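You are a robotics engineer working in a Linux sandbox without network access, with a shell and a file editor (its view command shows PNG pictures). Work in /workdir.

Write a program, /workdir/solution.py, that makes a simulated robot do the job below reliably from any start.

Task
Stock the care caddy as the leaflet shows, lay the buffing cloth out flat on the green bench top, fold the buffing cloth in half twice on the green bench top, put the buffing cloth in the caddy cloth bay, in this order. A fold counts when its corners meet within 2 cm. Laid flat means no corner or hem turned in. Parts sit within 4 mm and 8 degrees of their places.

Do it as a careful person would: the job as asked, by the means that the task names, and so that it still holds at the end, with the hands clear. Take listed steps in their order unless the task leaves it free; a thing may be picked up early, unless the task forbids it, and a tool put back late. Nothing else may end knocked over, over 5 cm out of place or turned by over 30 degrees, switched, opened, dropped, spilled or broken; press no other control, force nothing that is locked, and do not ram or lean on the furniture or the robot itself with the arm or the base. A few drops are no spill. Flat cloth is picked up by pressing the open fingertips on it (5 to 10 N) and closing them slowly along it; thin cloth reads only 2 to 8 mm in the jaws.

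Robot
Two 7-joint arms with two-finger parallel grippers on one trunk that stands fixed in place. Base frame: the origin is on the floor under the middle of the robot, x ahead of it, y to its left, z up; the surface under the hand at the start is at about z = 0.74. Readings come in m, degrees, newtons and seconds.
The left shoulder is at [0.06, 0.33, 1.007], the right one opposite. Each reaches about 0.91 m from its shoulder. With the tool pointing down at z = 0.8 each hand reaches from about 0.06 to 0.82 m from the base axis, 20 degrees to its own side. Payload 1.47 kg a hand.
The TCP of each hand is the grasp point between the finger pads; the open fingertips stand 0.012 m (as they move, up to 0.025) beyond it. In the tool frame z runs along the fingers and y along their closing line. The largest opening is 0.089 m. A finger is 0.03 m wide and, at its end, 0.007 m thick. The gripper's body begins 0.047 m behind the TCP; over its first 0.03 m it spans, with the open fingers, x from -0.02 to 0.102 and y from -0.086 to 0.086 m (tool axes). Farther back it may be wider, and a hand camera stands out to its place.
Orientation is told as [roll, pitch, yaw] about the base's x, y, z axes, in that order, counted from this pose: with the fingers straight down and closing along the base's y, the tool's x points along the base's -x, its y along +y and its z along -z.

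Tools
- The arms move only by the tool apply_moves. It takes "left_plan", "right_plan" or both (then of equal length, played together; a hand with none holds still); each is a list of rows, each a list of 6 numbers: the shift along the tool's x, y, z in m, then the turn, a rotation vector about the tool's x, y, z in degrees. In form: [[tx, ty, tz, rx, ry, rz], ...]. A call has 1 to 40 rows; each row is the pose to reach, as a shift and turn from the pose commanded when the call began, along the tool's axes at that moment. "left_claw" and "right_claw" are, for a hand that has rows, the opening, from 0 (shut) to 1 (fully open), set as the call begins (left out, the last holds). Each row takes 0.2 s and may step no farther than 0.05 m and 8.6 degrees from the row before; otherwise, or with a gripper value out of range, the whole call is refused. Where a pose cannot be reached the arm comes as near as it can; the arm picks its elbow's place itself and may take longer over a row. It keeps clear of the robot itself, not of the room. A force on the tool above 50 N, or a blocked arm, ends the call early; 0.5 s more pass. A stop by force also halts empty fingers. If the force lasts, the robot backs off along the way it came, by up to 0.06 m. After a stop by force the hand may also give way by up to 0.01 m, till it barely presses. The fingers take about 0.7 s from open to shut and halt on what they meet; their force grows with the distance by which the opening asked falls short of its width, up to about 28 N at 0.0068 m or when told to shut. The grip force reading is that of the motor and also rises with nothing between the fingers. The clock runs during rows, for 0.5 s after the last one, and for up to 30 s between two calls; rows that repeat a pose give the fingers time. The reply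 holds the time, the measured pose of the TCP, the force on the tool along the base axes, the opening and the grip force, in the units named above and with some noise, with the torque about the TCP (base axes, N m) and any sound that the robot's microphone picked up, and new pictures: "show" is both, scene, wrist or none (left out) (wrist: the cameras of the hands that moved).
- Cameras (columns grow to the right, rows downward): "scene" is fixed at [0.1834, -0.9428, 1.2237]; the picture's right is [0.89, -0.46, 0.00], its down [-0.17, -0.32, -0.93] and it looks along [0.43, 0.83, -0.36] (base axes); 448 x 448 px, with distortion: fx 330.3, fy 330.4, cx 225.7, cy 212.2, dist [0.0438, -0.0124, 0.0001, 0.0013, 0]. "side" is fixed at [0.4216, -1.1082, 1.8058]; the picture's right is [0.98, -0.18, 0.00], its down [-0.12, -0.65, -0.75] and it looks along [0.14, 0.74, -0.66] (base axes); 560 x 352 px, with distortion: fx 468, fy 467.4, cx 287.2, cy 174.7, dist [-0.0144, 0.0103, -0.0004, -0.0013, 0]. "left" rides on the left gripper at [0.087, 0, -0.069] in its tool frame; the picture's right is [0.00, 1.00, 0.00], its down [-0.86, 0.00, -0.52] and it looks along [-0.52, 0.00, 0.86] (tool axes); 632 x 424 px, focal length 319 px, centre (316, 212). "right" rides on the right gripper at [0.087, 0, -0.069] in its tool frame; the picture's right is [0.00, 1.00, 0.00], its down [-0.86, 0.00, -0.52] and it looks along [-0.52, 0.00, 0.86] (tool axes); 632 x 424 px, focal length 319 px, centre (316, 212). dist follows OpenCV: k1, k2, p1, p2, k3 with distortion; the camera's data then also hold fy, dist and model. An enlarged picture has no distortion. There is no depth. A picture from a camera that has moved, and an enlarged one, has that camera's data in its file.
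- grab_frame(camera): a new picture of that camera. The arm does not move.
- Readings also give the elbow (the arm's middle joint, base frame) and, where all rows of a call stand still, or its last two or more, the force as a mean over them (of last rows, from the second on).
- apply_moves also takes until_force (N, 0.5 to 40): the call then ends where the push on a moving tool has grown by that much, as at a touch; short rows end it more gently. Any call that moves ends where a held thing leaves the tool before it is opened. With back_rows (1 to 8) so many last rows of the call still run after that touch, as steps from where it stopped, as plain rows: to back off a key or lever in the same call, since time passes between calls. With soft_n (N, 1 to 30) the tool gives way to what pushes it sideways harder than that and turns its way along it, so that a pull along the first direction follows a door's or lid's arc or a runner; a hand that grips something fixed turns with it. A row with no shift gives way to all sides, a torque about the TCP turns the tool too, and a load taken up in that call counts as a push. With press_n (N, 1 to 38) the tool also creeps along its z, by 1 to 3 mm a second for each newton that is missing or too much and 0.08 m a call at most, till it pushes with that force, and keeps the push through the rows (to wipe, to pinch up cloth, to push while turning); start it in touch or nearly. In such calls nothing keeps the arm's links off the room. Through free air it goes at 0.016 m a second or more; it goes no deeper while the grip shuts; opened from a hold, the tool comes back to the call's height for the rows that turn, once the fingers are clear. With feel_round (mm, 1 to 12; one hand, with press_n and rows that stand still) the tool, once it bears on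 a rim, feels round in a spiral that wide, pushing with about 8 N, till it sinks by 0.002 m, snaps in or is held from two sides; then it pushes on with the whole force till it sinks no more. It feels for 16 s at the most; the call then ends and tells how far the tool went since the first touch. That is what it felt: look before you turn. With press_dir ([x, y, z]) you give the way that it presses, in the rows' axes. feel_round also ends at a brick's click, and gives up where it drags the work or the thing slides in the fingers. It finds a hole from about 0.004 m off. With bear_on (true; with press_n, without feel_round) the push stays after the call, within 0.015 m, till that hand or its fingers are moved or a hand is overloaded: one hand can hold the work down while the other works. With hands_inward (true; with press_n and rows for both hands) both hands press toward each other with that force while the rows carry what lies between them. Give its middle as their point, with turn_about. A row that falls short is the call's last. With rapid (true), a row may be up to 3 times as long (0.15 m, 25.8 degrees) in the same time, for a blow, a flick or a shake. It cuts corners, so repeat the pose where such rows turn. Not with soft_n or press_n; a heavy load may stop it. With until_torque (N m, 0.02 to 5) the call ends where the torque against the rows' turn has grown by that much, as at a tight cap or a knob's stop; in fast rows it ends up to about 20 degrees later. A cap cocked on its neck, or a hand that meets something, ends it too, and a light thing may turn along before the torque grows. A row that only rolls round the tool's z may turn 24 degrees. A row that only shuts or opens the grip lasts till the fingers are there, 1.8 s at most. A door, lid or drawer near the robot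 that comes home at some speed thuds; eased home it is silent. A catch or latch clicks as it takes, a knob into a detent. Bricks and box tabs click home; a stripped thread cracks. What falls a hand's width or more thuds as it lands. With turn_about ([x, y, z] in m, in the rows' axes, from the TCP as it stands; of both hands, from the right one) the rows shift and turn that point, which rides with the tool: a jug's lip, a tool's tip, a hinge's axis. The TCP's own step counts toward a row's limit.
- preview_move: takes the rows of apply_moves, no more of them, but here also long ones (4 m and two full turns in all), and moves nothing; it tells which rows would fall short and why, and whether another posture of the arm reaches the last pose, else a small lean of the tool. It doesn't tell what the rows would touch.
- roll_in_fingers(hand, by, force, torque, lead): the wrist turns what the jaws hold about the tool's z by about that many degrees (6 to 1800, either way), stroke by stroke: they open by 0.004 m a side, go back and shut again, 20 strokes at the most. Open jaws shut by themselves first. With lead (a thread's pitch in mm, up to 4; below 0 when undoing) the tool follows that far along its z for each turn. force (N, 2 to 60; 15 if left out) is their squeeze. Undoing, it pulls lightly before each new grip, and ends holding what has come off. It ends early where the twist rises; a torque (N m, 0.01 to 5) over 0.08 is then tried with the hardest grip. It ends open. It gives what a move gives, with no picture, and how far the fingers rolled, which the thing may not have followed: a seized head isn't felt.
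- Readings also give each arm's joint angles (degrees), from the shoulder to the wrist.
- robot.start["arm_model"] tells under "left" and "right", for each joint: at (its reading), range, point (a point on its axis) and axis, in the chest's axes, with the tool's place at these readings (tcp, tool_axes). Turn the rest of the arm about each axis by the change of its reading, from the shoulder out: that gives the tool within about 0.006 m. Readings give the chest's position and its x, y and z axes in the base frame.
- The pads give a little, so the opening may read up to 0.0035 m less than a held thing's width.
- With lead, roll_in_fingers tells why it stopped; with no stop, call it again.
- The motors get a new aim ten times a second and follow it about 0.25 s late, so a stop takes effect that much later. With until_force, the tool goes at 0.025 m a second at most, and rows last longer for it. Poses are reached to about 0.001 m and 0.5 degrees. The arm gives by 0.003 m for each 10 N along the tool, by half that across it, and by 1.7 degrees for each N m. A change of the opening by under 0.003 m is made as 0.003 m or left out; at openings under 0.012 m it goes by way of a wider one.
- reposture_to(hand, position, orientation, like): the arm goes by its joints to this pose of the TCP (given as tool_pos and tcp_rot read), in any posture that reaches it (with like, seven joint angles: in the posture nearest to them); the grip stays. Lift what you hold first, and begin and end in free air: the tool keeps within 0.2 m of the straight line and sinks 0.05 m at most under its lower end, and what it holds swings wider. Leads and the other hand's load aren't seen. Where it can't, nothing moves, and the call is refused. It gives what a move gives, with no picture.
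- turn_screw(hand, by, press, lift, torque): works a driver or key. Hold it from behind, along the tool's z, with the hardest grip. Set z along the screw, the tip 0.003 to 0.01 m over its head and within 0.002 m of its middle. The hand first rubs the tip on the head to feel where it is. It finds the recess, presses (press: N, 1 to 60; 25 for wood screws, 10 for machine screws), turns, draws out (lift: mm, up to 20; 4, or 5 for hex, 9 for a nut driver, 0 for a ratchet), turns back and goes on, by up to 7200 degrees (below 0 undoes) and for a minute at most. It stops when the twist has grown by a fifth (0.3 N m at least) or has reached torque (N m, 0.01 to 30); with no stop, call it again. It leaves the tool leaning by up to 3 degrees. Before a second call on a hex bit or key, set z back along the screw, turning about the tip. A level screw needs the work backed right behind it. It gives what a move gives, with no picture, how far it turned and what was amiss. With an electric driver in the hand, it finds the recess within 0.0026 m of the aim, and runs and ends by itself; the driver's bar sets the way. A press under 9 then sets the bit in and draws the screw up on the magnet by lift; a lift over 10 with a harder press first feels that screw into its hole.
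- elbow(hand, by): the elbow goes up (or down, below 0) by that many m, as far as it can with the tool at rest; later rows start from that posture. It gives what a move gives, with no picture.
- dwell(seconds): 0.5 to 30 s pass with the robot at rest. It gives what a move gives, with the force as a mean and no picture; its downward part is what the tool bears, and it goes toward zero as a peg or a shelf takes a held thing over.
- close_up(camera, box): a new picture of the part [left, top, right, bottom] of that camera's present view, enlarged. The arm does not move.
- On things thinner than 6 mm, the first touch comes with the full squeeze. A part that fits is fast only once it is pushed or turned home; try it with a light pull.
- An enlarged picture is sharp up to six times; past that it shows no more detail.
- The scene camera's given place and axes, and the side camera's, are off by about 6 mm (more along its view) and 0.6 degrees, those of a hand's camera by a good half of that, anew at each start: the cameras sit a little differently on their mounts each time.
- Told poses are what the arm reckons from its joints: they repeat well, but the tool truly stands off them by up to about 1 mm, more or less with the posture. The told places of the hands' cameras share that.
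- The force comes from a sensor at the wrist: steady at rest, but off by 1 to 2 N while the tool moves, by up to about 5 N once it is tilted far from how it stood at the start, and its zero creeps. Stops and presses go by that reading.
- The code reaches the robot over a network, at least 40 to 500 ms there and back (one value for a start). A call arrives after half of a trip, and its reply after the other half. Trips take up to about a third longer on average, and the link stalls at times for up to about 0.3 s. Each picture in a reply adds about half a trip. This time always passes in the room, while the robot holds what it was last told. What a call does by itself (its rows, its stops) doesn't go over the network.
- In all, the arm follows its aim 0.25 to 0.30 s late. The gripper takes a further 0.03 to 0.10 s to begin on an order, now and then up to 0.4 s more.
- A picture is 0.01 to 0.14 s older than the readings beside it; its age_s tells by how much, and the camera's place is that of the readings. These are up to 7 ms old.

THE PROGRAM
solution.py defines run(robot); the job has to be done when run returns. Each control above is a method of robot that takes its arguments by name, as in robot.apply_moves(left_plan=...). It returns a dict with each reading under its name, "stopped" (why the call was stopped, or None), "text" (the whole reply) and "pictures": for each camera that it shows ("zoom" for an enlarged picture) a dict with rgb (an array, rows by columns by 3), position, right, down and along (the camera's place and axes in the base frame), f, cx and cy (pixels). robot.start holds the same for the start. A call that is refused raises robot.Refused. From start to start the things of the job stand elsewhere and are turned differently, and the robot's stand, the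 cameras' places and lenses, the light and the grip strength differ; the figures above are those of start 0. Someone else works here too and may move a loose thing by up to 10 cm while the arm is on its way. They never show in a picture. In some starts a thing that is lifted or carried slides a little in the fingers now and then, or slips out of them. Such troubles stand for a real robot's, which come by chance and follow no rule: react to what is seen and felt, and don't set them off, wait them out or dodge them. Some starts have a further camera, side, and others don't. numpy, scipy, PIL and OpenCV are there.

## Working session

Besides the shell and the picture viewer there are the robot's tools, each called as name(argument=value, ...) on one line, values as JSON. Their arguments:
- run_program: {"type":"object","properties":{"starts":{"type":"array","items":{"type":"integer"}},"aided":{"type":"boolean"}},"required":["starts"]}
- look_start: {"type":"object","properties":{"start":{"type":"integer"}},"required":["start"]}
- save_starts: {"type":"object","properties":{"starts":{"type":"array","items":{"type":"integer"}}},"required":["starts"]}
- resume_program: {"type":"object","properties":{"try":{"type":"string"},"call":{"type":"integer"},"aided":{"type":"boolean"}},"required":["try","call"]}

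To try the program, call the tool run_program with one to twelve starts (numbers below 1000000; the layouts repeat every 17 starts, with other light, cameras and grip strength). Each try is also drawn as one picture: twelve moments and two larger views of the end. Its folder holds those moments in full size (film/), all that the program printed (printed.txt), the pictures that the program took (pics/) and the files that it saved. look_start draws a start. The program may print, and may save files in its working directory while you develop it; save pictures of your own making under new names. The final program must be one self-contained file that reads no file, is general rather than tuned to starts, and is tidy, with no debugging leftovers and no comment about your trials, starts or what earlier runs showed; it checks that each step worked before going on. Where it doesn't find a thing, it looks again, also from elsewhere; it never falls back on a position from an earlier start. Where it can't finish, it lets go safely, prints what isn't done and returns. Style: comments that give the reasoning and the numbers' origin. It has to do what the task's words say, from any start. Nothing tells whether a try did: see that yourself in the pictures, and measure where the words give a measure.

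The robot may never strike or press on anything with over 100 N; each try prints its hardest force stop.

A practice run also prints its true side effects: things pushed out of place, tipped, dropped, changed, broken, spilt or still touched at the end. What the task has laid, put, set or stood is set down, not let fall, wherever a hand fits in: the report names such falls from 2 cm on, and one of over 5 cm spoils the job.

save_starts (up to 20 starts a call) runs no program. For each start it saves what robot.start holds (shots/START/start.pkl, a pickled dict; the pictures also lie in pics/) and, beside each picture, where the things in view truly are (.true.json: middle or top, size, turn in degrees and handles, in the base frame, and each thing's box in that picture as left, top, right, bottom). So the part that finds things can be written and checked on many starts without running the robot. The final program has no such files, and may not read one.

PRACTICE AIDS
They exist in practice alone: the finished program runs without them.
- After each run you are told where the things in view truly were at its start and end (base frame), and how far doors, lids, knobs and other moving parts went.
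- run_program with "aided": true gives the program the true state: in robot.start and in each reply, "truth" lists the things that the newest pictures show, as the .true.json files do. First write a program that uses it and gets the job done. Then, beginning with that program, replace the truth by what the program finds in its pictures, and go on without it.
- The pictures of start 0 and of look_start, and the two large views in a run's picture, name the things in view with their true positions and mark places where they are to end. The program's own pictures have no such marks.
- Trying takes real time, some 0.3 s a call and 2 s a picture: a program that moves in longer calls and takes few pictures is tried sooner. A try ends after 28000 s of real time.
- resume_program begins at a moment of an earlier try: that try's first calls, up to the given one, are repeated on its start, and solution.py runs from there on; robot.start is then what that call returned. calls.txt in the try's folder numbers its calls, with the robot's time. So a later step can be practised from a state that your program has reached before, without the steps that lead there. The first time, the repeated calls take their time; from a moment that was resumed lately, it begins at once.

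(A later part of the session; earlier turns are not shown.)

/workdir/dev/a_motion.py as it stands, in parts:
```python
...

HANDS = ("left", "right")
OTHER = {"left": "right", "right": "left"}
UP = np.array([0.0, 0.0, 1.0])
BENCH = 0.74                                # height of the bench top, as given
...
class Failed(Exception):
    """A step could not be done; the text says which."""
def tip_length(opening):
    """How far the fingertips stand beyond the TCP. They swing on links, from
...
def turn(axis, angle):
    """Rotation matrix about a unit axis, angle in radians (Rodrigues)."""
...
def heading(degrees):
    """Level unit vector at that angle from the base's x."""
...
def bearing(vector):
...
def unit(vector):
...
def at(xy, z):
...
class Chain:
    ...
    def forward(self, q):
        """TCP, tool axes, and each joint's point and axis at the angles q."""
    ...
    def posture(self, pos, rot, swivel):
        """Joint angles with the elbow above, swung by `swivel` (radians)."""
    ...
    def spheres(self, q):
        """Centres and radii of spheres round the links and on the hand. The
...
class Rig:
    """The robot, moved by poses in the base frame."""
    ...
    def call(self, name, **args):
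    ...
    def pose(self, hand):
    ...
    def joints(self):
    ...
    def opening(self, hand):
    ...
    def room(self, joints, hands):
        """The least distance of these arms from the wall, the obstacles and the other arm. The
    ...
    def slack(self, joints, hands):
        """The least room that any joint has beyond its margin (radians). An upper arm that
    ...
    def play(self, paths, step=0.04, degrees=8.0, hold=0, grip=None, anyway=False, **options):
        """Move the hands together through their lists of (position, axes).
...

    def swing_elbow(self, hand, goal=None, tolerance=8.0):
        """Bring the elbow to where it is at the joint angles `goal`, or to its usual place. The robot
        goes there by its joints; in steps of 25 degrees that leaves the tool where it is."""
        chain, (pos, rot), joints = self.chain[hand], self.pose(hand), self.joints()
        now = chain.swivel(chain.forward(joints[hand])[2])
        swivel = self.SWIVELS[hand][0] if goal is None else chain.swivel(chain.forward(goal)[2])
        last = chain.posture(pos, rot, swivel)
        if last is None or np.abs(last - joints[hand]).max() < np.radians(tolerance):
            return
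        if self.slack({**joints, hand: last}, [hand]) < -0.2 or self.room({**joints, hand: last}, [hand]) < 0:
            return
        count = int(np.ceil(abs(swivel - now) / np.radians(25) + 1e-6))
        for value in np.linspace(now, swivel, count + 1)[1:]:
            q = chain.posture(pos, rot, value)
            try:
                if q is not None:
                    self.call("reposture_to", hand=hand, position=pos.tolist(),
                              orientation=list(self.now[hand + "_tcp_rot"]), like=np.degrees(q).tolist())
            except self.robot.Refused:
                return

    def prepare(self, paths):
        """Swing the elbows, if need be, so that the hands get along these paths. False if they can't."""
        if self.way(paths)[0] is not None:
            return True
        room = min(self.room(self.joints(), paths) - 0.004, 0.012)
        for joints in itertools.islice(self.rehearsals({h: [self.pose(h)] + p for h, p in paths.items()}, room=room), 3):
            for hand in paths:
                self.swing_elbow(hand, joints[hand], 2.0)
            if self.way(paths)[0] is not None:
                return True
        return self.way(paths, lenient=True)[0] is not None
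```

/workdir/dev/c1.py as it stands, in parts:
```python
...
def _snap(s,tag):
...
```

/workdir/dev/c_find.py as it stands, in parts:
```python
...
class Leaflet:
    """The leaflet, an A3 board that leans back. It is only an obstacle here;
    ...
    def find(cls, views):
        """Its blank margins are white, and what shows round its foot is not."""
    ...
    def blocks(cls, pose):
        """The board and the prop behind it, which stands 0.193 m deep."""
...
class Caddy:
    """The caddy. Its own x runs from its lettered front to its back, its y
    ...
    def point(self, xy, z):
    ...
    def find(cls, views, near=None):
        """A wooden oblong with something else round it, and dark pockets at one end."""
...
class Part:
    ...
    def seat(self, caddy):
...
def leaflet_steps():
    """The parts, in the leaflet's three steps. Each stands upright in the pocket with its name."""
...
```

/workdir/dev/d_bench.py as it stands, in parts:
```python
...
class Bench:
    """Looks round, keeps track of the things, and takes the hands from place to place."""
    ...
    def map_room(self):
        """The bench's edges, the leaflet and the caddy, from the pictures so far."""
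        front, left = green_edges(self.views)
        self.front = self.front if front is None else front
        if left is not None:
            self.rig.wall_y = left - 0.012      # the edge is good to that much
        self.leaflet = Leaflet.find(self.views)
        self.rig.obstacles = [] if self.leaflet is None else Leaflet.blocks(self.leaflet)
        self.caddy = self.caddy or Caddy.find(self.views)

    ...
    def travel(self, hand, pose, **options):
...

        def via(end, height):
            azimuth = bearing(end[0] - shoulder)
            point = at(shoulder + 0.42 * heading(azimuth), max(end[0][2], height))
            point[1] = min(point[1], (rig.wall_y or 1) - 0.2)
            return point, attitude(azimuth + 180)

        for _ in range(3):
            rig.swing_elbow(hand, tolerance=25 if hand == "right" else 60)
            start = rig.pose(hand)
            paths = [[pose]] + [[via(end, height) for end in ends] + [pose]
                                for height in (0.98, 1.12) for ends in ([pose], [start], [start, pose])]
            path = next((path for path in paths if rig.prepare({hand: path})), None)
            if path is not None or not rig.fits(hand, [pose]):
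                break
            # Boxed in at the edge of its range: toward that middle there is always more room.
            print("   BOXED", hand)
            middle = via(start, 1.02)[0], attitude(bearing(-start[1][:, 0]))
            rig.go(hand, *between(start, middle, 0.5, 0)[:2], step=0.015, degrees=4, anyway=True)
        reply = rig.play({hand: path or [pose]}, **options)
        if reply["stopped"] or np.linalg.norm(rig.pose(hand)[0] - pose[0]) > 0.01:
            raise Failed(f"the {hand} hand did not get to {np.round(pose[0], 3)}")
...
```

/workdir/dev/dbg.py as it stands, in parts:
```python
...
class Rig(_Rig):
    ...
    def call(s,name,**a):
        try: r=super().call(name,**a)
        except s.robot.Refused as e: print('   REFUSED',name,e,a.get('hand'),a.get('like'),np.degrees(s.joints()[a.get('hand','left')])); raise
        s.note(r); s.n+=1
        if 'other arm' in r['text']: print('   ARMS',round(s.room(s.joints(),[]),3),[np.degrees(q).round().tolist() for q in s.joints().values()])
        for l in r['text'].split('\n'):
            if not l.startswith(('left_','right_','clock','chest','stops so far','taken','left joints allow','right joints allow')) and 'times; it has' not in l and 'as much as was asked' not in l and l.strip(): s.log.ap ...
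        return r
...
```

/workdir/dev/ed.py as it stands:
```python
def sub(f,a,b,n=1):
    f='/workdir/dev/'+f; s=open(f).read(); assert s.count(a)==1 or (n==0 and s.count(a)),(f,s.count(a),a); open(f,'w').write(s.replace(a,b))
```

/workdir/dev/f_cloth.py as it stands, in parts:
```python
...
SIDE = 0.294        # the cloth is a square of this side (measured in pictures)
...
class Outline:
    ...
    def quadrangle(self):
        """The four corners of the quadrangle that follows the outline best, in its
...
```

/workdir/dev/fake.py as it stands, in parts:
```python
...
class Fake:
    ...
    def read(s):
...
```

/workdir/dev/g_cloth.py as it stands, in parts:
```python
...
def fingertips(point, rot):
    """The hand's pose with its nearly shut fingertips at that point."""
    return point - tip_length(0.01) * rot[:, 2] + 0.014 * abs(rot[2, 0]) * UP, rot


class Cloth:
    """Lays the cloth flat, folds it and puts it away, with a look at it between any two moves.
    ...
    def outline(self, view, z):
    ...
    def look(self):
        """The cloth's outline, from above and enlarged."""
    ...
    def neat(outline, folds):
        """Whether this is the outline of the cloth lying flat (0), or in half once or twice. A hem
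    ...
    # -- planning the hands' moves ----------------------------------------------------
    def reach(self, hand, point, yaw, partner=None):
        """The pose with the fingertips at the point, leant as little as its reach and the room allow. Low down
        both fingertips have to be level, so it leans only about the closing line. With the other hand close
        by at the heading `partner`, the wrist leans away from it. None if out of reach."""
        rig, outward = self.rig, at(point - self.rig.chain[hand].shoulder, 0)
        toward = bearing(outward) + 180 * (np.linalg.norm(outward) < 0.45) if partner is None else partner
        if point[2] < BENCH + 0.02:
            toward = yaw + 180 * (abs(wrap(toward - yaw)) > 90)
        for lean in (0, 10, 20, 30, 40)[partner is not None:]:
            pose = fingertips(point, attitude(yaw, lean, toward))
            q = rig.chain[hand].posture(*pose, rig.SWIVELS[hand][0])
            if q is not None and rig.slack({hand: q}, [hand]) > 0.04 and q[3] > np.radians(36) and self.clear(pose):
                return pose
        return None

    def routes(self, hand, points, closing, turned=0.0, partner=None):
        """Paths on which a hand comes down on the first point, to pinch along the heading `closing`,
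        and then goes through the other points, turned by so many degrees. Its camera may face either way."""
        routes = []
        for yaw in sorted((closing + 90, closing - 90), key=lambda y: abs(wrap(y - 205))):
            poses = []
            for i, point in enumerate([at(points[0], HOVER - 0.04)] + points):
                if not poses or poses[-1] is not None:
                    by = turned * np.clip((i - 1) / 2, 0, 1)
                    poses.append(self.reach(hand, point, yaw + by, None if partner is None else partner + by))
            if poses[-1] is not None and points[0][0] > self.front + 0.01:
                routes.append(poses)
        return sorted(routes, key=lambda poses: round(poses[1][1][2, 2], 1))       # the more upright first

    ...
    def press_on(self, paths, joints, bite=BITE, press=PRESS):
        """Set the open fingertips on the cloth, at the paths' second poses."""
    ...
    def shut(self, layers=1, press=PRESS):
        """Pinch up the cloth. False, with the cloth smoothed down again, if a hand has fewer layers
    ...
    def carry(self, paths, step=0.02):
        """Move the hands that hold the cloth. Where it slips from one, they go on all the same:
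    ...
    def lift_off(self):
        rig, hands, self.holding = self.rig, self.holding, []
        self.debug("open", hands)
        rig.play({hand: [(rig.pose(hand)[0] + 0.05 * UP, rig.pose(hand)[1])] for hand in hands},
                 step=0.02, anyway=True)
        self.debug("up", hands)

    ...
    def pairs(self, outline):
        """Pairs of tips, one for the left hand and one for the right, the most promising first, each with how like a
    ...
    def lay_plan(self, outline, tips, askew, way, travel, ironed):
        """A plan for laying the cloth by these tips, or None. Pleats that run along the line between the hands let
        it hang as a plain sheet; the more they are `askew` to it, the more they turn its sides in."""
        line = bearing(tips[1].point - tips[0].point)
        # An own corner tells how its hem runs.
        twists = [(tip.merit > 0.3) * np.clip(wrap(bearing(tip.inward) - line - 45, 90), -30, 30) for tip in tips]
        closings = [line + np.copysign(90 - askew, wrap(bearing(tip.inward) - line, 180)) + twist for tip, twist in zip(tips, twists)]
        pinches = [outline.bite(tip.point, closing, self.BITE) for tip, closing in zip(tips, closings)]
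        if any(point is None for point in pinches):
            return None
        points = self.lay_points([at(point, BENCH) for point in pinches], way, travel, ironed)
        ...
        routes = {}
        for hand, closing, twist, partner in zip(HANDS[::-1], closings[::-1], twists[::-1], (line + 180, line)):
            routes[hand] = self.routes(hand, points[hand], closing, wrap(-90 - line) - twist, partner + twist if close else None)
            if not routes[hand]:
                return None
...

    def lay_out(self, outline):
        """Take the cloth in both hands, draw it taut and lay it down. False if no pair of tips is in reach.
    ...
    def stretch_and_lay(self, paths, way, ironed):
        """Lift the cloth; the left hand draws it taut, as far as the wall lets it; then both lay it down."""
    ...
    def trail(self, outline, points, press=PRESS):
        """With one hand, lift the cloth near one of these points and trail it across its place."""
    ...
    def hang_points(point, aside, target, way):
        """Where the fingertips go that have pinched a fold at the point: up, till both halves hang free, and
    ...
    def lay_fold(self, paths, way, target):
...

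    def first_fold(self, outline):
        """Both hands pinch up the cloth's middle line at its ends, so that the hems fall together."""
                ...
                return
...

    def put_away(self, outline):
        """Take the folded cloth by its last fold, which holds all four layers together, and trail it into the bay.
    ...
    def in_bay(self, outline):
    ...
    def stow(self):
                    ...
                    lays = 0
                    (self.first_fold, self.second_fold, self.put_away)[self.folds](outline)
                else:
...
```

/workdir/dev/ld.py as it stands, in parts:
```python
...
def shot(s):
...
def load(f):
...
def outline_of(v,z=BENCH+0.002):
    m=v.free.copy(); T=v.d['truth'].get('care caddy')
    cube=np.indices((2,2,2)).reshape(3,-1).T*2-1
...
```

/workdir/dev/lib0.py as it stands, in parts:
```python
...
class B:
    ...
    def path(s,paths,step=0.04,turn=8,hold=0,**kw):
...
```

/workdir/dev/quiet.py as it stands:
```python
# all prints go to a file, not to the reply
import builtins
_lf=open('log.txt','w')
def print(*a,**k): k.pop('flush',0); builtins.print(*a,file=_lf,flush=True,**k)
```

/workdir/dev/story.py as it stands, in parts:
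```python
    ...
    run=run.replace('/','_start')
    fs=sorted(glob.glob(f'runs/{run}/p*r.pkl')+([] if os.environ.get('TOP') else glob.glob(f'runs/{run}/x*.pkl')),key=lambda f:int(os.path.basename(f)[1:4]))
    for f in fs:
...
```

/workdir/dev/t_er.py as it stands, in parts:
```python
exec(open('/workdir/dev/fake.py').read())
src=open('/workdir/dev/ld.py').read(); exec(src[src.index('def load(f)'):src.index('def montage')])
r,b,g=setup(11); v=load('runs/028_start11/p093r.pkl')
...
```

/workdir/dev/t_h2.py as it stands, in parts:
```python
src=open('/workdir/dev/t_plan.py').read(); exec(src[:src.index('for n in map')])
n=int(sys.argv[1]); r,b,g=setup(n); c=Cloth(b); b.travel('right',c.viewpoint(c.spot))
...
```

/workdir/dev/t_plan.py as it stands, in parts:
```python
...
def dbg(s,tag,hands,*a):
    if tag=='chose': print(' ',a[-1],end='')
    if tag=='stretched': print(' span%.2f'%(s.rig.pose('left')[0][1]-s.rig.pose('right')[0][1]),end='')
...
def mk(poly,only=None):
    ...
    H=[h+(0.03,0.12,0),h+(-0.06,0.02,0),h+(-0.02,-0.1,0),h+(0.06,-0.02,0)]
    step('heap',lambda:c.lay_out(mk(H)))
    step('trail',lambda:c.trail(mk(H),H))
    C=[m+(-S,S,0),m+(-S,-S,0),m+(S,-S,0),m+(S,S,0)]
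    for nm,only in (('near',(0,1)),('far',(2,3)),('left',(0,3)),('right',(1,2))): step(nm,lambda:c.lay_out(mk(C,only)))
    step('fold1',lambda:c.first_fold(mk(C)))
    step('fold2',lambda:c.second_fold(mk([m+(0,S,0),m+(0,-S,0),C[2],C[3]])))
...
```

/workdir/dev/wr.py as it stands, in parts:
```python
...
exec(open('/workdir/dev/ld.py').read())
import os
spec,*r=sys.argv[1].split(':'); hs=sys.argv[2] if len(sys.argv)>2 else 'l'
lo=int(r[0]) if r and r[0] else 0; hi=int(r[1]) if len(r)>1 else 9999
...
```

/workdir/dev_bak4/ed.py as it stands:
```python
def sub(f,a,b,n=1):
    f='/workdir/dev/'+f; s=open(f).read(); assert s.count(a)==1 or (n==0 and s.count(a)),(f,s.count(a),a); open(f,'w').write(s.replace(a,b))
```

```bash
cd /workdir; cat > dev/mkres.py <<'E'
# mkres.py RUN/S@CALL=fn ... -> dev/res.py : benches as those runs knew them, picked by the clock
exec(open('/workdir/dev/ld.py').read())
import os
R=[]
for spec in sys.argv[1:]:
    spec,fn=spec.split('='); run,call=spec.split('@'); run=run.replace('/','_start'); n=int(run.split('start')[1]); call=int(call)
    fs=[f for f in sorted(glob.glob(f'runs/{run}/p*r.pkl')) if int(os.path.basename(f)[1:4])<=call] or sorted(glob.glob(f'runs/{run}/p*r.pkl'))
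    d=pickle.load(open(fs[-1],'rb')); g,vs,T=shot(n%17); lf=Leaflet.find(vs); c0=T['care caddy']['centre']; c=d['truth'].get('care caddy') or T['care caddy']
    t=float([l for l in open(f'runs/{run}/calls.txt') if l.split()[0]==str(call)][0].split()[1])
    R.append((t,fn,[c['centre'][0],c['centre'][1],float(np.radians(c['yaw']+90))],c0[0]-0.254,c0[1]+0.667,lf.tolist(),d['mount'].tolist(),'side' in g.robot.start['pictures']))
open('/workdir/dev/res.py','w').write(f'''
RES={R!r}
def run(robot):
    b=Bench.__new__(Bench); g=b.rig=Rig(robot); b.steps=leaflet_steps(); b.parts=sum(b.steps,[])
    t=g.call('dwell',seconds=0.5)['clock']; _,fn,cad,b.front,g.wall_y,lf,mt,g.hasside=min(RES,key=lambda r:abs(r[0]+1-t))
    b.caddy=Caddy(cad); b.leaflet=np.array(lf); g.obstacles=Leaflet.blocks(b.leaflet); g.mount['right']=np.array(mt)
    for p in b.parts: p.pose=p.seat(b.caddy); p.seated=True
    c=Cloth(b); c.spot=c.middle; print(fn,time.strftime('%X'))
    try: globals()[fn](c,b,g)
    except Exception: print(traceback.format_exc()[-900:])
    print('rt',round(time.time()-g.t0),g.now['clock']-t,time.strftime('%X'))
def show(c):
    o=c.look(); c.debug('sides',[],o); return o
''')
print([r[:2] for r in R])
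E
python3 - <<'E'
exec(open('/workdir/dev/ed.py').read())
sub('g_cloth.py','''    """The hand's pose with its nearly shut fingertips at that point."""
    return point - tip_length(0.01) * rot[:, 2] + 0.014 * abs(rot[2, 0]) * UP, rot
''','''    """The hand's pose with its nearly shut fingertips at that point. Leant
    sideways, the 0.03 m wide tips touch with one corner, so that goes there."""
    low = -np.sign(rot[2, 0]) * rot[:, 0]
    corner = at(min(0.011, 0.065 * abs(low[2])) * low, 0.014 * low[2])
    return point - tip_length(0.01) * rot[:, 2] - corner, rot
''')
sub('g_cloth.py','''    def reach(self, hand, point, yaw, partner=None):''','''    def reach(self, hand, point, yaw, partner=None, least=0):''')
sub('g_cloth.py','''the wrist leans away from it. None if out of reach."""''','''the wrist leans away from it, by `least` degrees at least. None if out of reach."""''')
sub('g_cloth.py','''        for lean in (0, 10, 20, 30, 40)[partner is not None:]:''','''        for lean in range(least, 41, 10):''')
sub('g_cloth.py','''    def routes(self, hand, points, closing, turned=0.0, partner=None):''','''    def routes(self, hand, points, closing, turned=0.0, partner=None, least=0):''')
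sub('g_cloth.py','''None if partner is None else partner + by))''','''None if partner is None else partner + by, least))''')
sub('g_cloth.py','''partner + twist if close else None)''','''*(partner + twist, 10) * int(close))''')
s=open('/workdir/dev/g_cloth.py').read()
a=s.index('    def first_fold'); b=s.index('    def put_away')
s=s[:a]+'''    def fold(self, outline):
        """Both hands pinch up a middle line at its ends, so that the halves fall together.

        The arms only go together with the left hand 15 to 135 degrees from straight ahead of the right. So the first
        fold is laid askew, and the line across it comes within that range. There the hands stand close, and lean apart."""
        target = np.array([self.near + 0.125, self.right + 0.18, BENCH])
        corners = outline.quadrangle()[0]
        middles = (corners + np.roll(corners, 1, 0)) / 2
        lines = [sorted(middles[i::2], key=lambda p: -p @ heading(75 - 30 * self.folds)) for i in (0, 1)]
        if self.folds:
            lines, inset = [min(lines, key=lambda ends: np.linalg.norm(ends[0] - ends[1]))], 0.013
            options = itertools.product(((20, 20), (15, 15), (5, 25), (0, 35)), (35, 60, 20), (90, -90))
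        else:
            lines, inset = sorted(lines, key=lambda ends: ends[1][1] - ends[0][1]), 0.016
            options = itertools.product([(0, 0)], (120, 112, 105), (90, -90))
        for (left, right), (leans, laid, aside) in itertools.product(lines, options):
            line, half, way = bearing(left - right), np.linalg.norm(left - right) / 2 - inset, heading(laid + aside)
            # The half that comes to lie on top has 6 mm farther to go round a second fold.
            middle = at((left + right) / 2 - 0.003 * self.folds * heading(line + aside), BENCH)
            routes = {}
            for hand, side, lean in zip(HANDS, (1, -1), leans):
                points = self.hang_points(middle + side * half * heading(line), side * (half - 0.002) * heading(laid), target, way)
                routes[hand] = self.routes(hand, points, line + 90, laid - line, *(line + 90 + 90 * side, lean) * self.folds)
            plan = self.plan(routes)
            if plan is not None:
                self.debug("fold", [], np.array([*leans, line, laid, aside]) / 1e3)
                self.press_on(*plan, bite=self.variant("bite", self.BITE))
                if self.shut(layers=self.folds + 1):
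                    self.folds, self.spine = self.folds + 1, way
                    self.lay_fold(plan[0], way, target)
                return
        raise Failed("the hands cannot get at the cloth's middle line")

'''+s[b:]
s=s.replace('(self.first_fold, self.second_fold, self.put_away)[self.folds](outline)','(self.put_away if self.folds == 2 else self.fold)(outline)')
open('/workdir/dev/g_cloth.py','w').write(s)
sub('g_cloth.py','''        rig.play({hand: [(rig.pose(hand)[0] + 0.05 * UP, rig.pose(hand)[1])] for hand in hands},
                 step=0.02, anyway=True)
''','''        paths = {}
        for hand in hands:
            # A wrist at full stretch cannot rise; leaning the fingers outward brings it nearer.
            pos, rot = rig.pose(hand)
            lean = np.clip(np.radians(55) - rig.joints()[hand][3], 0, 0.2)
            paths[hand] = [(pos + 0.05 * UP, turn(unit(np.cross(pos - rig.chain[hand].shoulder, UP)), lean) @ rot)]
        rig.play(paths, step=0.02, anyway=True)
''')
s=open('/workdir/dev/a_motion.py').read()
a=s.index('    def swing_elbow'); b=s.index('    def prepare')
s=s[:a]+'''    def swing_elbow(self, hand, goal=None, tolerance=8.0):
        """Bring the elbow to where it is at the joint angles `goal`, or to its usual place. The robot goes there
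        by its joints; in steps of 25 degrees that leaves the tool where it is. But from a posture of another kind
        the tool swings wide, which is only done high above the things: False if it is not done for that reason."""
        chain, (pos, rot), joints = self.chain[hand], self.pose(hand), self.joints()
        now = chain.swivel(chain.forward(joints[hand])[2])
        swivel = self.SWIVELS[hand][0] if goal is None else chain.swivel(chain.forward(goal)[2])
        last = chain.posture(pos, rot, swivel)
        if last is None or np.abs(last - joints[hand]).max() < np.radians(tolerance):
            return True
        if self.slack({**joints, hand: last}, [hand]) < -0.2 or self.room({**joints, hand: last}, [hand]) < 0:
            return True
        count = int(np.ceil(abs(swivel - now) / np.radians(25) + 1e-6))
        for value in np.linspace(now, swivel, count + 1)[1:]:
            q = chain.posture(pos, rot, value)
            if q is None:
                continue
            passed = np.linspace(self.joints()[hand], q, 9)
            if np.ptp(passed, axis=0).max() > np.radians(60):
                lowest = min((centres[:, 2] - radii).min() for centres, radii in map(chain.spheres, passed))
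                if lowest < BENCH + 0.2 or min(self.room({**joints, hand: p}, [hand]) for p in passed) < 0:
                    return False
            try:
                self.call("reposture_to", hand=hand, position=pos.tolist(),
                          orientation=list(self.now[hand + "_tcp_rot"]), like=np.degrees(q).tolist())
            except self.robot.Refused:
                break
        return True

'''+s[b:]
open('/workdir/dev/a_motion.py','w').write(s)
sub('d_bench.py','''            rig.swing_elbow(hand, tolerance=25 if hand == "right" else 60)
''','''            usual = rig.swing_elbow(hand, tolerance=25 if hand == "right" else 60)
''')
sub('d_bench.py','''            path = next((path for path in paths if rig.prepare({hand: path})), None)
''','''            path = next((path for path in paths if usual and rig.prepare({hand: path})), None)
''')
sub('dbg.py','''        try: r=super().call(name,**a)
''','''        if name=='reposture_to' and np.abs(np.radians(a['like'])-s.joints()[a['hand']]).max()>1: print('   WIDE',s.n+1,a['hand'],np.degrees(s.joints()[a['hand']]).round(),np.round(a['like']),a['position'])
        try: r=super().call(name,**a)
''')
sub('t_plan.py','''    step('heap',lambda:c.lay_out(mk(H)))
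    step('trail',lambda:c.trail(mk(H),H))
''','''    if 'F' not in os.environ: step('heap',lambda:c.lay_out(mk(H))); step('trail',lambda:c.trail(mk(H),H))
''')
sub('t_plan.py','''(1,2))): step''','''(1,2)))*('F' not in os.environ): step''')
s=open('/workdir/dev/t_plan.py').read()
s='import os\n'+s[:s.index("    step('fold1'")].replace("if tag=='chose'","if tag in('chose','fold')")+'''    def rect(t,w,a,b): u=np.cross(w,UP); return [t+i*a/2*w+j*b/2*u for i,j in ((1,1),(1,-1),(-1,-1),(-1,1))]
    c.folds=0; step('fold1',lambda:c.fold(mk(C)))
    if c.folds==1: step('fold2',lambda:c.fold(mk(rect(c.spot,c.spine,S,SIDE))))
    if c.folds==2: step('bay',lambda:c.put_away(mk(rect(c.spot,c.spine,S,S))))
'''
open('/workdir/dev/t_plan.py','w').write(s)
E
(F=1 python3 dev/t_plan.py 0 10 1 2 5 > /tmp/a.txt &  F=1 python3 dev/t_plan.py 12 15 11 7 8 > /tmp/b.txt; wait); cat /tmp/a.txt /tmp/b.txt | cut -c1-220
```

```text
   BOXED left
   BOXED left
   BOXED left
   BOXED left
   BOXED left
   BOXED left

start 12 0.278 0.164
  fold1 view [-0.09 -0.12]  [0.   0.   0.09 0.12 0.09]   BOXED left
   BOXED left
   BOXED left
   BOXED left
   BOXED left
   BOXED left
 FAILED there is no clear way for the left arm cpu1.7 sim16 rep1   BOXED left

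start 15 0.228 0.014
  fold1 view [-0.01 -0.  ]  [0.   0.   0.09 0.12 0.09]   r:yaw270 ln0 sw0 l:yaw270 ln0 sw-31 -> None cpu0.8 sim25 rep1
  fold2 view [-0.01 -0.  ]  [0.02  0.02  0.03  0.035 0.09 ]   r:yaw30 ln20 sw-1 l:yaw210 ln20 sw-35 -> None cpu1.0 sim39 rep4
  bay view [-0.01 -0.  ]   l:yaw215 ln0 sw-39 -> None cpu1.2 sim35 rep0   BOXED left
   BOXED left
   BOXED left

start 11 0.378 0.064
  fold1 view [-0.09 -0.04]  [0.   0.   0.09 0.12 0.09]   BOXED left
   BOXED left
   BOXED left
   r:yaw270 ln0 sw0 l:yaw270 ln0 sw-33 -> None cpu1.4 sim31 rep2
  fold2 view [-0.01 -0.  ]  [ 0.02   0.02   0.03   0.035 -0.09 ]   r:yaw30 ln30 sw5 l:yaw210 ln20 sw-32 -> None cpu2.1 sim41 rep5
  bay view [-0.01 -0.  ]   BOXED right
   r:yaw215 ln10 sw1 -> None cpu1.4 sim44 rep3   BOXED left
   BOXED left

start 7 0.278 0.064
  fold1 view [-0.01 -0.  ]  [0.   0.   0.09 0.12 0.09]   r:yaw270 ln0 sw-0 l:yaw270 ln0 sw-28 -> None cpu1.0 sim25 rep1
  fold2 view [-0.01 -0.  ]  [0.02  0.02  0.03  0.035 0.09 ]   r:yaw30 ln20 sw2 l:yaw210 ln20 sw17 -> None cpu1.3 sim33 rep1
  bay   BOXED left
 view [-0.01 -0.  ]   BOXED right
   r:yaw215 ln0 sw0 -> None cpu1.0 sim46 rep2   BOXED left
   BOXED left
   BOXED left

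start 8 0.328 0.014
  fold1 view [-0.01 -0.  ]  [0.   0.   0.09 0.12 0.09]   BOXED left
   BOXED left
   BOXED left
   r:yaw270 ln0 sw0 l:yaw270 ln0 sw-2 -> None cpu1.0 sim29 rep1
  fold2   BOXED left
   BOXED left
   BOXED left
 FAILED there is no clear way for the left arm cpu0.2 sim5 rep0Traceback (most recent call last):
  File "/workdir/dev/t_plan.py", line 28, in <module>
    r,b,g=setup(n); c=Cloth(b); print('\nstart',n,round(c.front,3),round(c.right,3),end='')
          ~~~~~^^^
  File "<string>", line 35, in setup
  File "<string>", line 1214, in park
  File "<string>", line 1205, in travel
  File "<string>", line 351, in play
Failed: there is no clear way for the left arm
```

```bash
cd /workdir; python3 - <<'E'
exec(open('/workdir/dev/ed.py').read())
sub('a_motion.py','''            if np.ptp(passed, axis=0).max() > np.radians(60):
                lowest = min((centres[:, 2] - radii).min() for centres, radii in map(chain.spheres, passed))
                if lowest < BENCH + 0.2 or min(self.room({**joints, hand: p}, [hand]) for p in passed) < 0:
                    return False
''','''            swept = np.array([chain.spheres(p)[0][-len(chain.HAND):] for p in passed])
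            if DBG: print('SW',hand,np.degrees(passed[[0,-1]]).round().tolist(),np.abs(swept - swept[0]).max(),swept[..., 2].min(),min(self.room({**joints, hand: p}, [hand]) for p in passed))
            if np.abs(swept - swept[0]).max() > 0.03 and swept[..., 2].min() < BENCH + 0.17:
                return False
''')
sub('a_motion.py','''HANDS = ("left", "right")''','''DBG=0
HANDS = ("left", "right")''')
E
sed -i 's/^DBG=0/DBG=1/' dev/a_motion.py; F=1 python3 dev/t_plan.py 0 12 | cut -c1-250
```

```text
SW left [[19.0, -17.0, 2.0, 121.0, 1.0, 77.0, -9.0], [162.0, 21.0, -147.0, 120.0, 11.0, 78.0, -19.0]] 0.16053591539975431 0.9024485904496907 0.0008364621417887713
SW right [[39.0, -27.0, -7.0, 122.0, -3.0, 85.0, -27.0], [30.0, -26.0, -0.0, 122.0, 0.0, 85.0, -30.0]] 0.00042299380411559007 1.0710882070785586 0.16325652253364337
SW left [[19.0, -17.0, 2.0, 121.0, 1.0, 77.0, -9.0], [162.0, 21.0, -147.0, 120.0, 11.0, 78.0, -19.0]] 0.16053591539975431 0.9024485904496907 0.0008364621417887713
   BOXED left
SW left [[19.0, -14.0, 2.0, 118.0, 0.0, 76.0, -9.0], [157.0, 19.0, -142.0, 118.0, 12.0, 78.0, -19.0]] 0.13997857676904601 0.917489541866885 0.008239763892727278
SW left [[157.0, 19.0, -142.0, 118.0, 12.0, 78.0, -19.0], [135.0, 28.0, -126.0, 117.0, 22.0, 81.0, -29.0]] 0.006613441566271083 1.031619609741494 0.0713081232158733

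start 0 0.278 -0.036
  fold1 view [-0.01 -0.  ]  [0.   0.   0.09 0.12 0.09]SW right [[19.0, 17.0, 22.0, 111.0, -8.0, 54.0, -45.0], [39.0, 16.0, 0.0, 111.0, -0.0, 53.0, -50.0]] 0.003134243780390622 0.8609896274547938 0.17018954703583244
SW left [[101.0, 42.0, -99.0, 133.0, 47.0, 64.0, 64.0], [105.0, 29.0, -100.0, 135.0, 34.0, 56.0, 73.0]] 0.001567640953181515 0.8637878911684038 0.0748919391540218
   r:yaw270 ln0 sw-0 l:yaw270 ln0 sw-27 -> None cpu0.6 sim27 rep2
  fold2SW left [[145.0, 54.0, -128.0, 155.0, 43.0, 71.0, 106.0], [138.0, 62.0, -123.0, 154.0, 49.0, 78.0, 100.0]] 0.0011600421872750566 0.8792045704688999 0.09123144960972662
 view [-0.01 -0.  ]  [0.02  0.02  0.03  0.035 0.09 ]SW left [[146.0, 34.0, -156.0, 139.0, 14.0, 73.0, -18.0], [129.0, 40.0, -143.0, 139.0, 23.0, 76.0, -27.0]] 0.00288891634569044 0.9792235165689135 0.03599453117783652
SW left [[129.0, 40.0, -143.0, 139.0, 23.0, 76.0, -27.0], [116.0, 47.0, -135.0, 138.0, 32.0, 81.0, -35.0]] 0.002382045101493757 0.9792235165689135 0.03599427991195253
   r:yaw30 ln20 sw-3 l:yaw210 ln20 sw-42 -> None cpu1.1 sim37 rep3
  bay view [-0.01 -0.  ]SW right [[25.0, 3.0, 35.0, 88.0, -13.0, 74.0, 36.0], [58.0, 2.0, 1.0, 88.0, -11.0, 74.0, 35.0]] 0.0012865497259306746 1.1392217557253828 0.023376742368176398
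 FAILED no hand can take the folded cloth to the bay cpu1.9 sim15 rep1SW left [[-54.0, -11.0, 38.0, 111.0, 7.0, 78.0, -47.0], [91.0, 25.0, -116.0, 110.0, 23.0, 82.0, -61.0]] 0.13926732270549458 0.9146961099744497 0.12529294320621998
SW right [[26.0, 3.0, 10.0, 105.0, -0.0, 72.0, -24.0], [35.0, 3.0, 0.0, 105.0, -0.0, 72.0, -25.0]] 0.00014797981751168976 0.9984460773915221 0.2636911341221897

start 12 0.278 0.164
  fold1 view [-0.01 -0.16]  [0.   0.   0.09 0.12 0.09]SW right [[44.0, 47.0, 16.0, 63.0, -12.0, 71.0, -32.0], [53.0, 46.0, -0.0, 63.0, 0.0, 71.0, -37.0]] 0.0034350956522253284 0.8607925898431245 0.10757337185542226
SW left [[66.0, 52.0, -97.0, 128.0, 55.0, 72.0, 31.0], [69.0, 40.0, -95.0, 130.0, 46.0, 64.0, 37.0]] 0.0013102161629600095 0.8637847464473987 0.026985164064353084
SW left [[69.0, 40.0, -95.0, 130.0, 46.0, 64.0, 37.0], [71.0, 28.0, -94.0, 131.0, 35.0, 57.0, 45.0]] 0.0013425074042803242 0.8637847464473987 0.0487709287316795
   r:yaw270 ln0 sw0 l:yaw270 ln0 sw-29 -> None cpu2.0 sim29 rep3
  fold2 view [-0.01 -0.08]  [0.02  0.02  0.03  0.035 0.09 ]SW left [[121.0, 28.0, -151.0, 134.0, 14.0, 71.0, -38.0], [159.0, 24.0, 176.0, 135.0, -2.0, 69.0, -24.0]] 0.8026317259810095 0.6997807013141417 -0.11236918722183242
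SW left [[121.0, 28.0, -151.0, 134.0, 14.0, 71.0, -38.0], [102.0, 35.0, -136.0, 133.0, 24.0, 75.0, -47.0]] 0.004463574461447184 0.9792217449574052 0.11100005102159671
SW left [[102.0, 35.0, -136.0, 133.0, 24.0, 75.0, -47.0], [88.0, 44.0, -128.0, 132.0, 34.0, 80.0, -56.0]] 0.0031370209529013593 0.9792216043189325 0.1110000489114985
SW left [[55.0, 43.0, -80.0, 108.0, 42.0, 89.0, -10.0], [50.0, 31.0, -68.0, 110.0, 32.0, 82.0, -2.0]] 0.003896427518736645 0.8602620615389744 0.16529507947106903
SW left [[50.0, 31.0, -68.0, 110.0, 32.0, 82.0, -2.0], [34.0, 20.0, -47.0, 111.0, 20.0, 77.0, 7.0]] 0.008710569530376966 0.8566959751442749 0.16481408745518986
   r:yaw30 ln20 sw2 l:yaw210 ln20 sw-21 -> None cpu3.4 sim51 rep4
  baySW left [[30.0, 21.0, -51.0, 121.0, 23.0, 67.0, 1.0], [44.0, 32.0, -67.0, 120.0, 35.0, 73.0, -8.0]] 0.006697714983932124 0.7983110518810909 0.01958632448279668
SW left [[51.0, 25.0, -76.0, 117.0, 27.0, 80.0, -3.0], [53.0, 29.0, -79.0, 116.0, 30.0, 82.0, -6.0]] 0.0003599059786913994 0.8747609079333919 0.057047107443847486
 view [-0.01 -0.08]   l:yaw215 ln0 sw-32 -> None cpu2.3 sim41 rep2
```

```bash
cd /workdir; python3 - <<'E'
exec(open('/workdir/dev/ed.py').read())
s=open('/workdir/dev/a_motion.py').read()
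a=s.index("            if DBG:"); b=s.index("                return False\n            try:")
s=s[:a]+'''            room = min(self.room({**joints, hand: p}, [hand]) for p in passed)
            if np.abs(swept - swept[0]).max() > 0.03 and (swept[..., 2].min() < BENCH + 0.14 or room < -0.03):
'''+s[b:]
s=s.replace('DBG=1\n','')
open('/workdir/dev/a_motion.py','w').write(s)
E
cat > dev/x15.py <<'E'
def folds(c,b,g):
    global SNAP,WRIST
    SNAP=('laid','up'); WRIST=('shut',)
    c.folds=0; o=show(c); c.fold(o); o=show(c); print(c.neat(o,1)); c.fold(o); o=show(c); print(c.neat(o,2))
    c.put_away(o); o=show(c); print(c.neat(o,2),c.in_bay(o))
def shake(c,b,g):
    o=show(c); a,bb,wh=c.pairs(o)[0]; way=heading(180)
    plan=c.lay_plan(o,(a,bb),0,way,0.27,True); c.press_on(*plan); c.shut(); P=plan[0]
    c.carry({h:[P[h][2],(at((c.near+0.14,P[h][3][0][1]),P[h][3][0][2]+0.01),P[h][2][1])] for h in HANDS},step=0.03)
    _snap(c,'hang'); g.call('dwell',seconds=3); _snap(c,'dwell')
    for A in (0.02,0.04,0.06):
        r=g.play({h:[(g.pose(h)[0]+k*A*way,g.pose(h)[1]) for k in (1,-1,1,-1,1,-1,0)] for h in HANDS},step=0.15,rapid=True); print(r['stopped'],[g.opening(h) for h in HANDS])
        _snap(c,'sh%d'%(A*100)); g.call('dwell',seconds=2); _snap(c,'after')
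    c.stretch_and_lay({h:[P[h][0],P[h][1],g.pose(h)]+P[h][3:] for h in HANDS},way,True); show(c)
E
python3 dev/mkres.py 036/2@178=folds 036/7@164=shake 036/0@227=folds && ./mk.sh quiet.py r1.py c1.py res.py x15.py
```

```text
[(279.1, 'folds'), (315.9, 'shake'), (495.3, 'folds')]
2404 ../solution.py
```

resume_program(try="036_start2", call=178, aided=true)

```text
start 2: the program ran to its end; ended at 389 s after 71 calls; force stops 0; side effects: none; picture: runs/037_start2/film.png
truly, at the start (base frame, m): guitar polish bottle middle [0.354, -0.129, 0.796], turned 0.0 degrees; lemon oil bottle middle [0.486, 0.029, 0.789], turned -49.0 degrees; fret paste tin middle [0.429, -0.204, 0.753], turned -172.0 degrees; string cleaner stick middle [0.405, -0.314, 0.78], turned -56.0 degrees; fret eraser middle [0.359, 0.0, 0.754], turned -66.0 degrees; dusting brush middle [0.546, 0.051, 0.79], turned -124.0 degrees; buffing cloth middle [0.515, 0.221, 0.758], its own corners [[0.478, 0.229, 0.741], [0.504, 0.122, 0.741], [0.451, 0.195, 0.745], [0.596, 0.329, 0.741]], 23% lying open; green bench top top [0.727, 0.035, 0.74], turned 90.0 degrees; caddy cloth bay top [0.582, -0.136, 0.746], turned 90.0 degrees; care caddy middle [0.582, -0.202, 0.757], turned -90.0 degrees
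truly, at the end (base frame, m): guitar polish bottle middle [0.648, -0.329, 0.804], turned -5.0 degrees; lemon oil bottle middle [0.649, -0.261, 0.797], turned 7.0 degrees; fret paste tin middle [0.582, -0.329, 0.775], turned -93.0 degrees; string cleaner stick middle [0.586, -0.261, 0.788], turned -54.0 degrees; fret eraser middle [0.516, -0.328, 0.774], turned -90.0 degrees; dusting brush middle [0.521, -0.259, 0.798], turned -124.0 degrees; buffing cloth middle [0.512, 0.157, 0.744], its own corners [[0.641, 0.061, 0.742], [0.638, 0.062, 0.748], [0.503, 0.316, 0.741], [0.491, 0.318, 0.742]], 49% lying open; green bench top top [0.727, 0.035, 0.74], turned 90.0 degrees; caddy cloth bay top [0.582, -0.136, 0.746], turned 90.0 degrees
```

resume_program(try="036_start7", call=164, aided=true)

```text
start 7: the program ran to its end; ended at 365 s after 25 calls; force stops 0; side effects: ck cloth is still touched; picture: runs/038_start7/film.png
truly, at the start (base frame, m): guitar polish bottle middle [0.365, -0.163, 0.796], turned -120.0 degrees; lemon oil bottle middle [0.333, -0.273, 0.789], turned 77.0 degrees; fret paste tin middle [0.32, 0.146, 0.753], turned -50.0 degrees; string cleaner stick middle [0.285, -0.28, 0.78], turned -107.0 degrees; fret eraser middle [0.343, -0.029, 0.754], turned 161.0 degrees; dusting brush middle [0.341, 0.026, 0.79], turned -79.0 degrees; buffing cloth middle [0.458, 0.246, 0.763], its own corners [[0.408, 0.25, 0.741], [0.428, 0.142, 0.741], [0.392, 0.236, 0.796], [0.547, 0.356, 0.741]], 23% lying open; green bench top top [0.677, 0.135, 0.74], turned 90.0 degrees; caddy cloth bay top [0.532, -0.036, 0.746], turned 90.0 degrees; care caddy middle [0.532, -0.102, 0.757], turned -90.0 degrees; care kit leaflet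 middle [0.841, -0.05, 0.873], turned -89.0 degrees
truly, at the end (base frame, m): guitar polish bottle middle [0.598, -0.231, 0.804], turned -120.0 degrees; lemon oil bottle middle [0.598, -0.161, 0.797], turned 137.0 degrees; fret paste tin middle [0.532, -0.228, 0.775], turned 31.0 degrees; string cleaner stick middle [0.535, -0.162, 0.788], turned 173.0 degrees; fret eraser middle [0.467, -0.227, 0.774], turned 90.0 degrees; dusting brush middle [0.473, -0.16, 0.798], turned -79.0 degrees; buffing cloth middle [0.46, 0.26, 0.936], its own corners [[0.467, 0.113, 0.8], [0.447, 0.119, 1.009], [0.442, 0.405, 1.018], [0.472, 0.408, 0.803]], 11% lying open; green bench top top [0.677, 0.135, 0.74], turned 90.0 degrees; caddy cloth bay top [0.532, -0.036, 0.746], turned 90.0 degrees; care caddy middle [0.532, -0.102, 0.757], turned -90.0 degrees
```

```bash
cd /workdir; ls -d runs/03[7-9]*; for d in runs/03[78]*; do cut -c1-250 $d/log.txt; done
```

```text
runs/037_start2
runs/038_start7
folds 01:00:08
#4 t=281 LOOK folds=0 open=0.99 whole=True sides [292, 295, 294, 291] stray 6 mid [516, 158] truth [[374, 10, 741], [662, 12, 744], [661, 303, 741], [364, 298, 741]] 0.98 0.75
#4 t=281 fold [0, 0, 91, 120, 90]
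#13 t=303 shut r[521, 30, 742] yaw272 ln1 sw-1 F[-1.6, -0.3, 8.4] w2.9 l[516, 289, 742] yaw271 ln0 sw-31 F[-0.7, 0.0, 6.2] w2.9
#16 t=310 laid r[510, 4, 745] yaw300 ln0 sw-4 F[-0.3, -0.3, -0.2] w2.9 l[381, 228, 747] yaw300 ln0 sw-33 F[-0.3, 0.2, 0.4] w2.9
#27 t=323 LOOK folds=1 open=0.50 whole=True sides [150, 294, 145, 295] stray 6 mid [500, 149] truth [[634, 54, 742], [633, 57, 748], [490, 309, 742], [485, 307, 741]] 0.5 0.755
True
#27 t=323 fold [20, 20, 30, 35, -90]
#36 t=344 shut r[459, 129, 747] yaw29 ln20 sw-2 F[-0.3, -0.9, 7.2] w2.9 l[543, 174, 747] yaw210 ln20 sw-30 F[-0.1, -0.7, 6.5] w5.3
#38 t=344 laid r[459, 129, 747] yaw29 ln20 sw-2 F[-0.3, -0.9, 7.2] w2.9 l[543, 174, 747] yaw210 ln20 sw-30 F[-0.1, -0.7, 6.5] w5.3
#50 t=360 LOOK folds=1 open=0.50 whole=True sides [147, 290, 147, 296] stray 9 mid [500, 151] truth [[635, 60, 742], [632, 61, 748], [492, 308, 741], [481, 310, 741]] 0.5 0.757
False
#61 t=380 shut r[465, 130, 743] yaw120 ln0 sw0 F[-0.4, -0.3, 5.2] w2.4
#62 t=380 laid r[465, 130, 743] yaw120 ln0 sw0 F[-0.4, -0.3, 5.2] w2.4
#71 t=389 LOOK folds=1 open=0.49 whole=True sides [149, 278, 146, 301] stray 12 mid [511, 160] truth [[641, 61, 742], [638, 62, 748], [503, 316, 741], [491, 318, 742]] 0.49 0.757
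False False
rt 126 108.39999999999998 01:02:13
shake 01:06:59
#6 t=321 LOOK folds=None open=0.88 whole=True sides [292, 258, 292, 263] stray 6 mid [482, 249] truth [[581, 102, 749], [352, 109, 747], [355, 399, 741], [584, 396, 746]] 0.86 0.752
#12 t=342 shut r[388, 122, 743] yaw267 ln0 sw-3 F[1.1, -0.5, 6.8] w3.0 l[391, 382, 742] yaw268 ln0 sw-43 F[-0.3, -1.3, 7.6] w3.0
None [0.003, 0.003]
None [0.003, 0.003]
   WHY ['left', 'right'] [array([ 520.,  385., 1066.]), array([ 520.,  130., 1063.])] [array([  85.,   36., -114.,  108.,   32.,   89.,   54.]), array([ 44.,  38.,   5.,  48.,  -3.,  95., -40.])] None
Traceback (most recent call last):
  File "solution.py", line 2386, in run
    try: globals()[fn](c,b,g)
         ~~~~~~~~~~~~~^^^^^^^
  File "solution.py", line 2402, in shake
    r=g.play({h:[(g.pose(h)[0]+k*A*way,g.pose(h)[1]) for k in (1,-1,1,-1,1,-1,0)] for h in HANDS},step=0.15,rapid=True); print(r['stopped'],[g.opening(h) for h in HANDS])
  File "solution.py", line 2303, in play
    try: return super().play(paths,**k)
                ~~~~~~~~~~~~^^^^^^^^^^^
  File "solution.py", line 351, in play
    raise Failed(f"there is no clear way for the {' and '.join(paths)} arm")
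<run_path>.Failed: there is no clear way for the left and right arm

rt 63 47.10000000000002 01:08:01
```

```bash
cd /workdir; cat > dev/xs.py <<'E'
# xs.py RUN/S pattern cols size : montage of snapshots
import sys,glob,pickle,os,cv2,numpy as np
ims=[]; cols=int(sys.argv[1]); W,H=map(int,sys.argv[2].split('x'))
for spec in sys.argv[3:]:
    run,pat=spec.split(':')
    for f in sorted(glob.glob(f'/workdir/runs/{run.replace("/","_start")}/{pat}*.pkl'),key=lambda f:os.path.basename(f)[1:4]):
        im=pickle.load(open(f,'rb'))['pic']['rgb'][:,:,::-1]; h,w=im.shape[:2]; k=min(w,int(h*W/H)); im=cv2.resize(np.ascontiguousarray(im[:,(w-k)//2:(w-k)//2+k]),(W,H),interpolation=cv2.INTER_AREA)
        cv2.putText(im,os.path.basename(f)[1:-4],(4,16),0,0.5,(255,255,255),2); ims.append(im)
while len(ims)%cols: ims.append(ims[0]*0)
cv2.imwrite(os.environ.get('O','/workdir/v/a.png'),np.vstack([np.hstack(ims[k:k+cols]) for k in range(0,len(ims),cols)]))
E
python3 dev/xs.py 3 500x400 038/7:x; O=v/b.png python3 dev/xs.py 4 480x320 037/2:w 037/2:x
```

```text
(no output)
```

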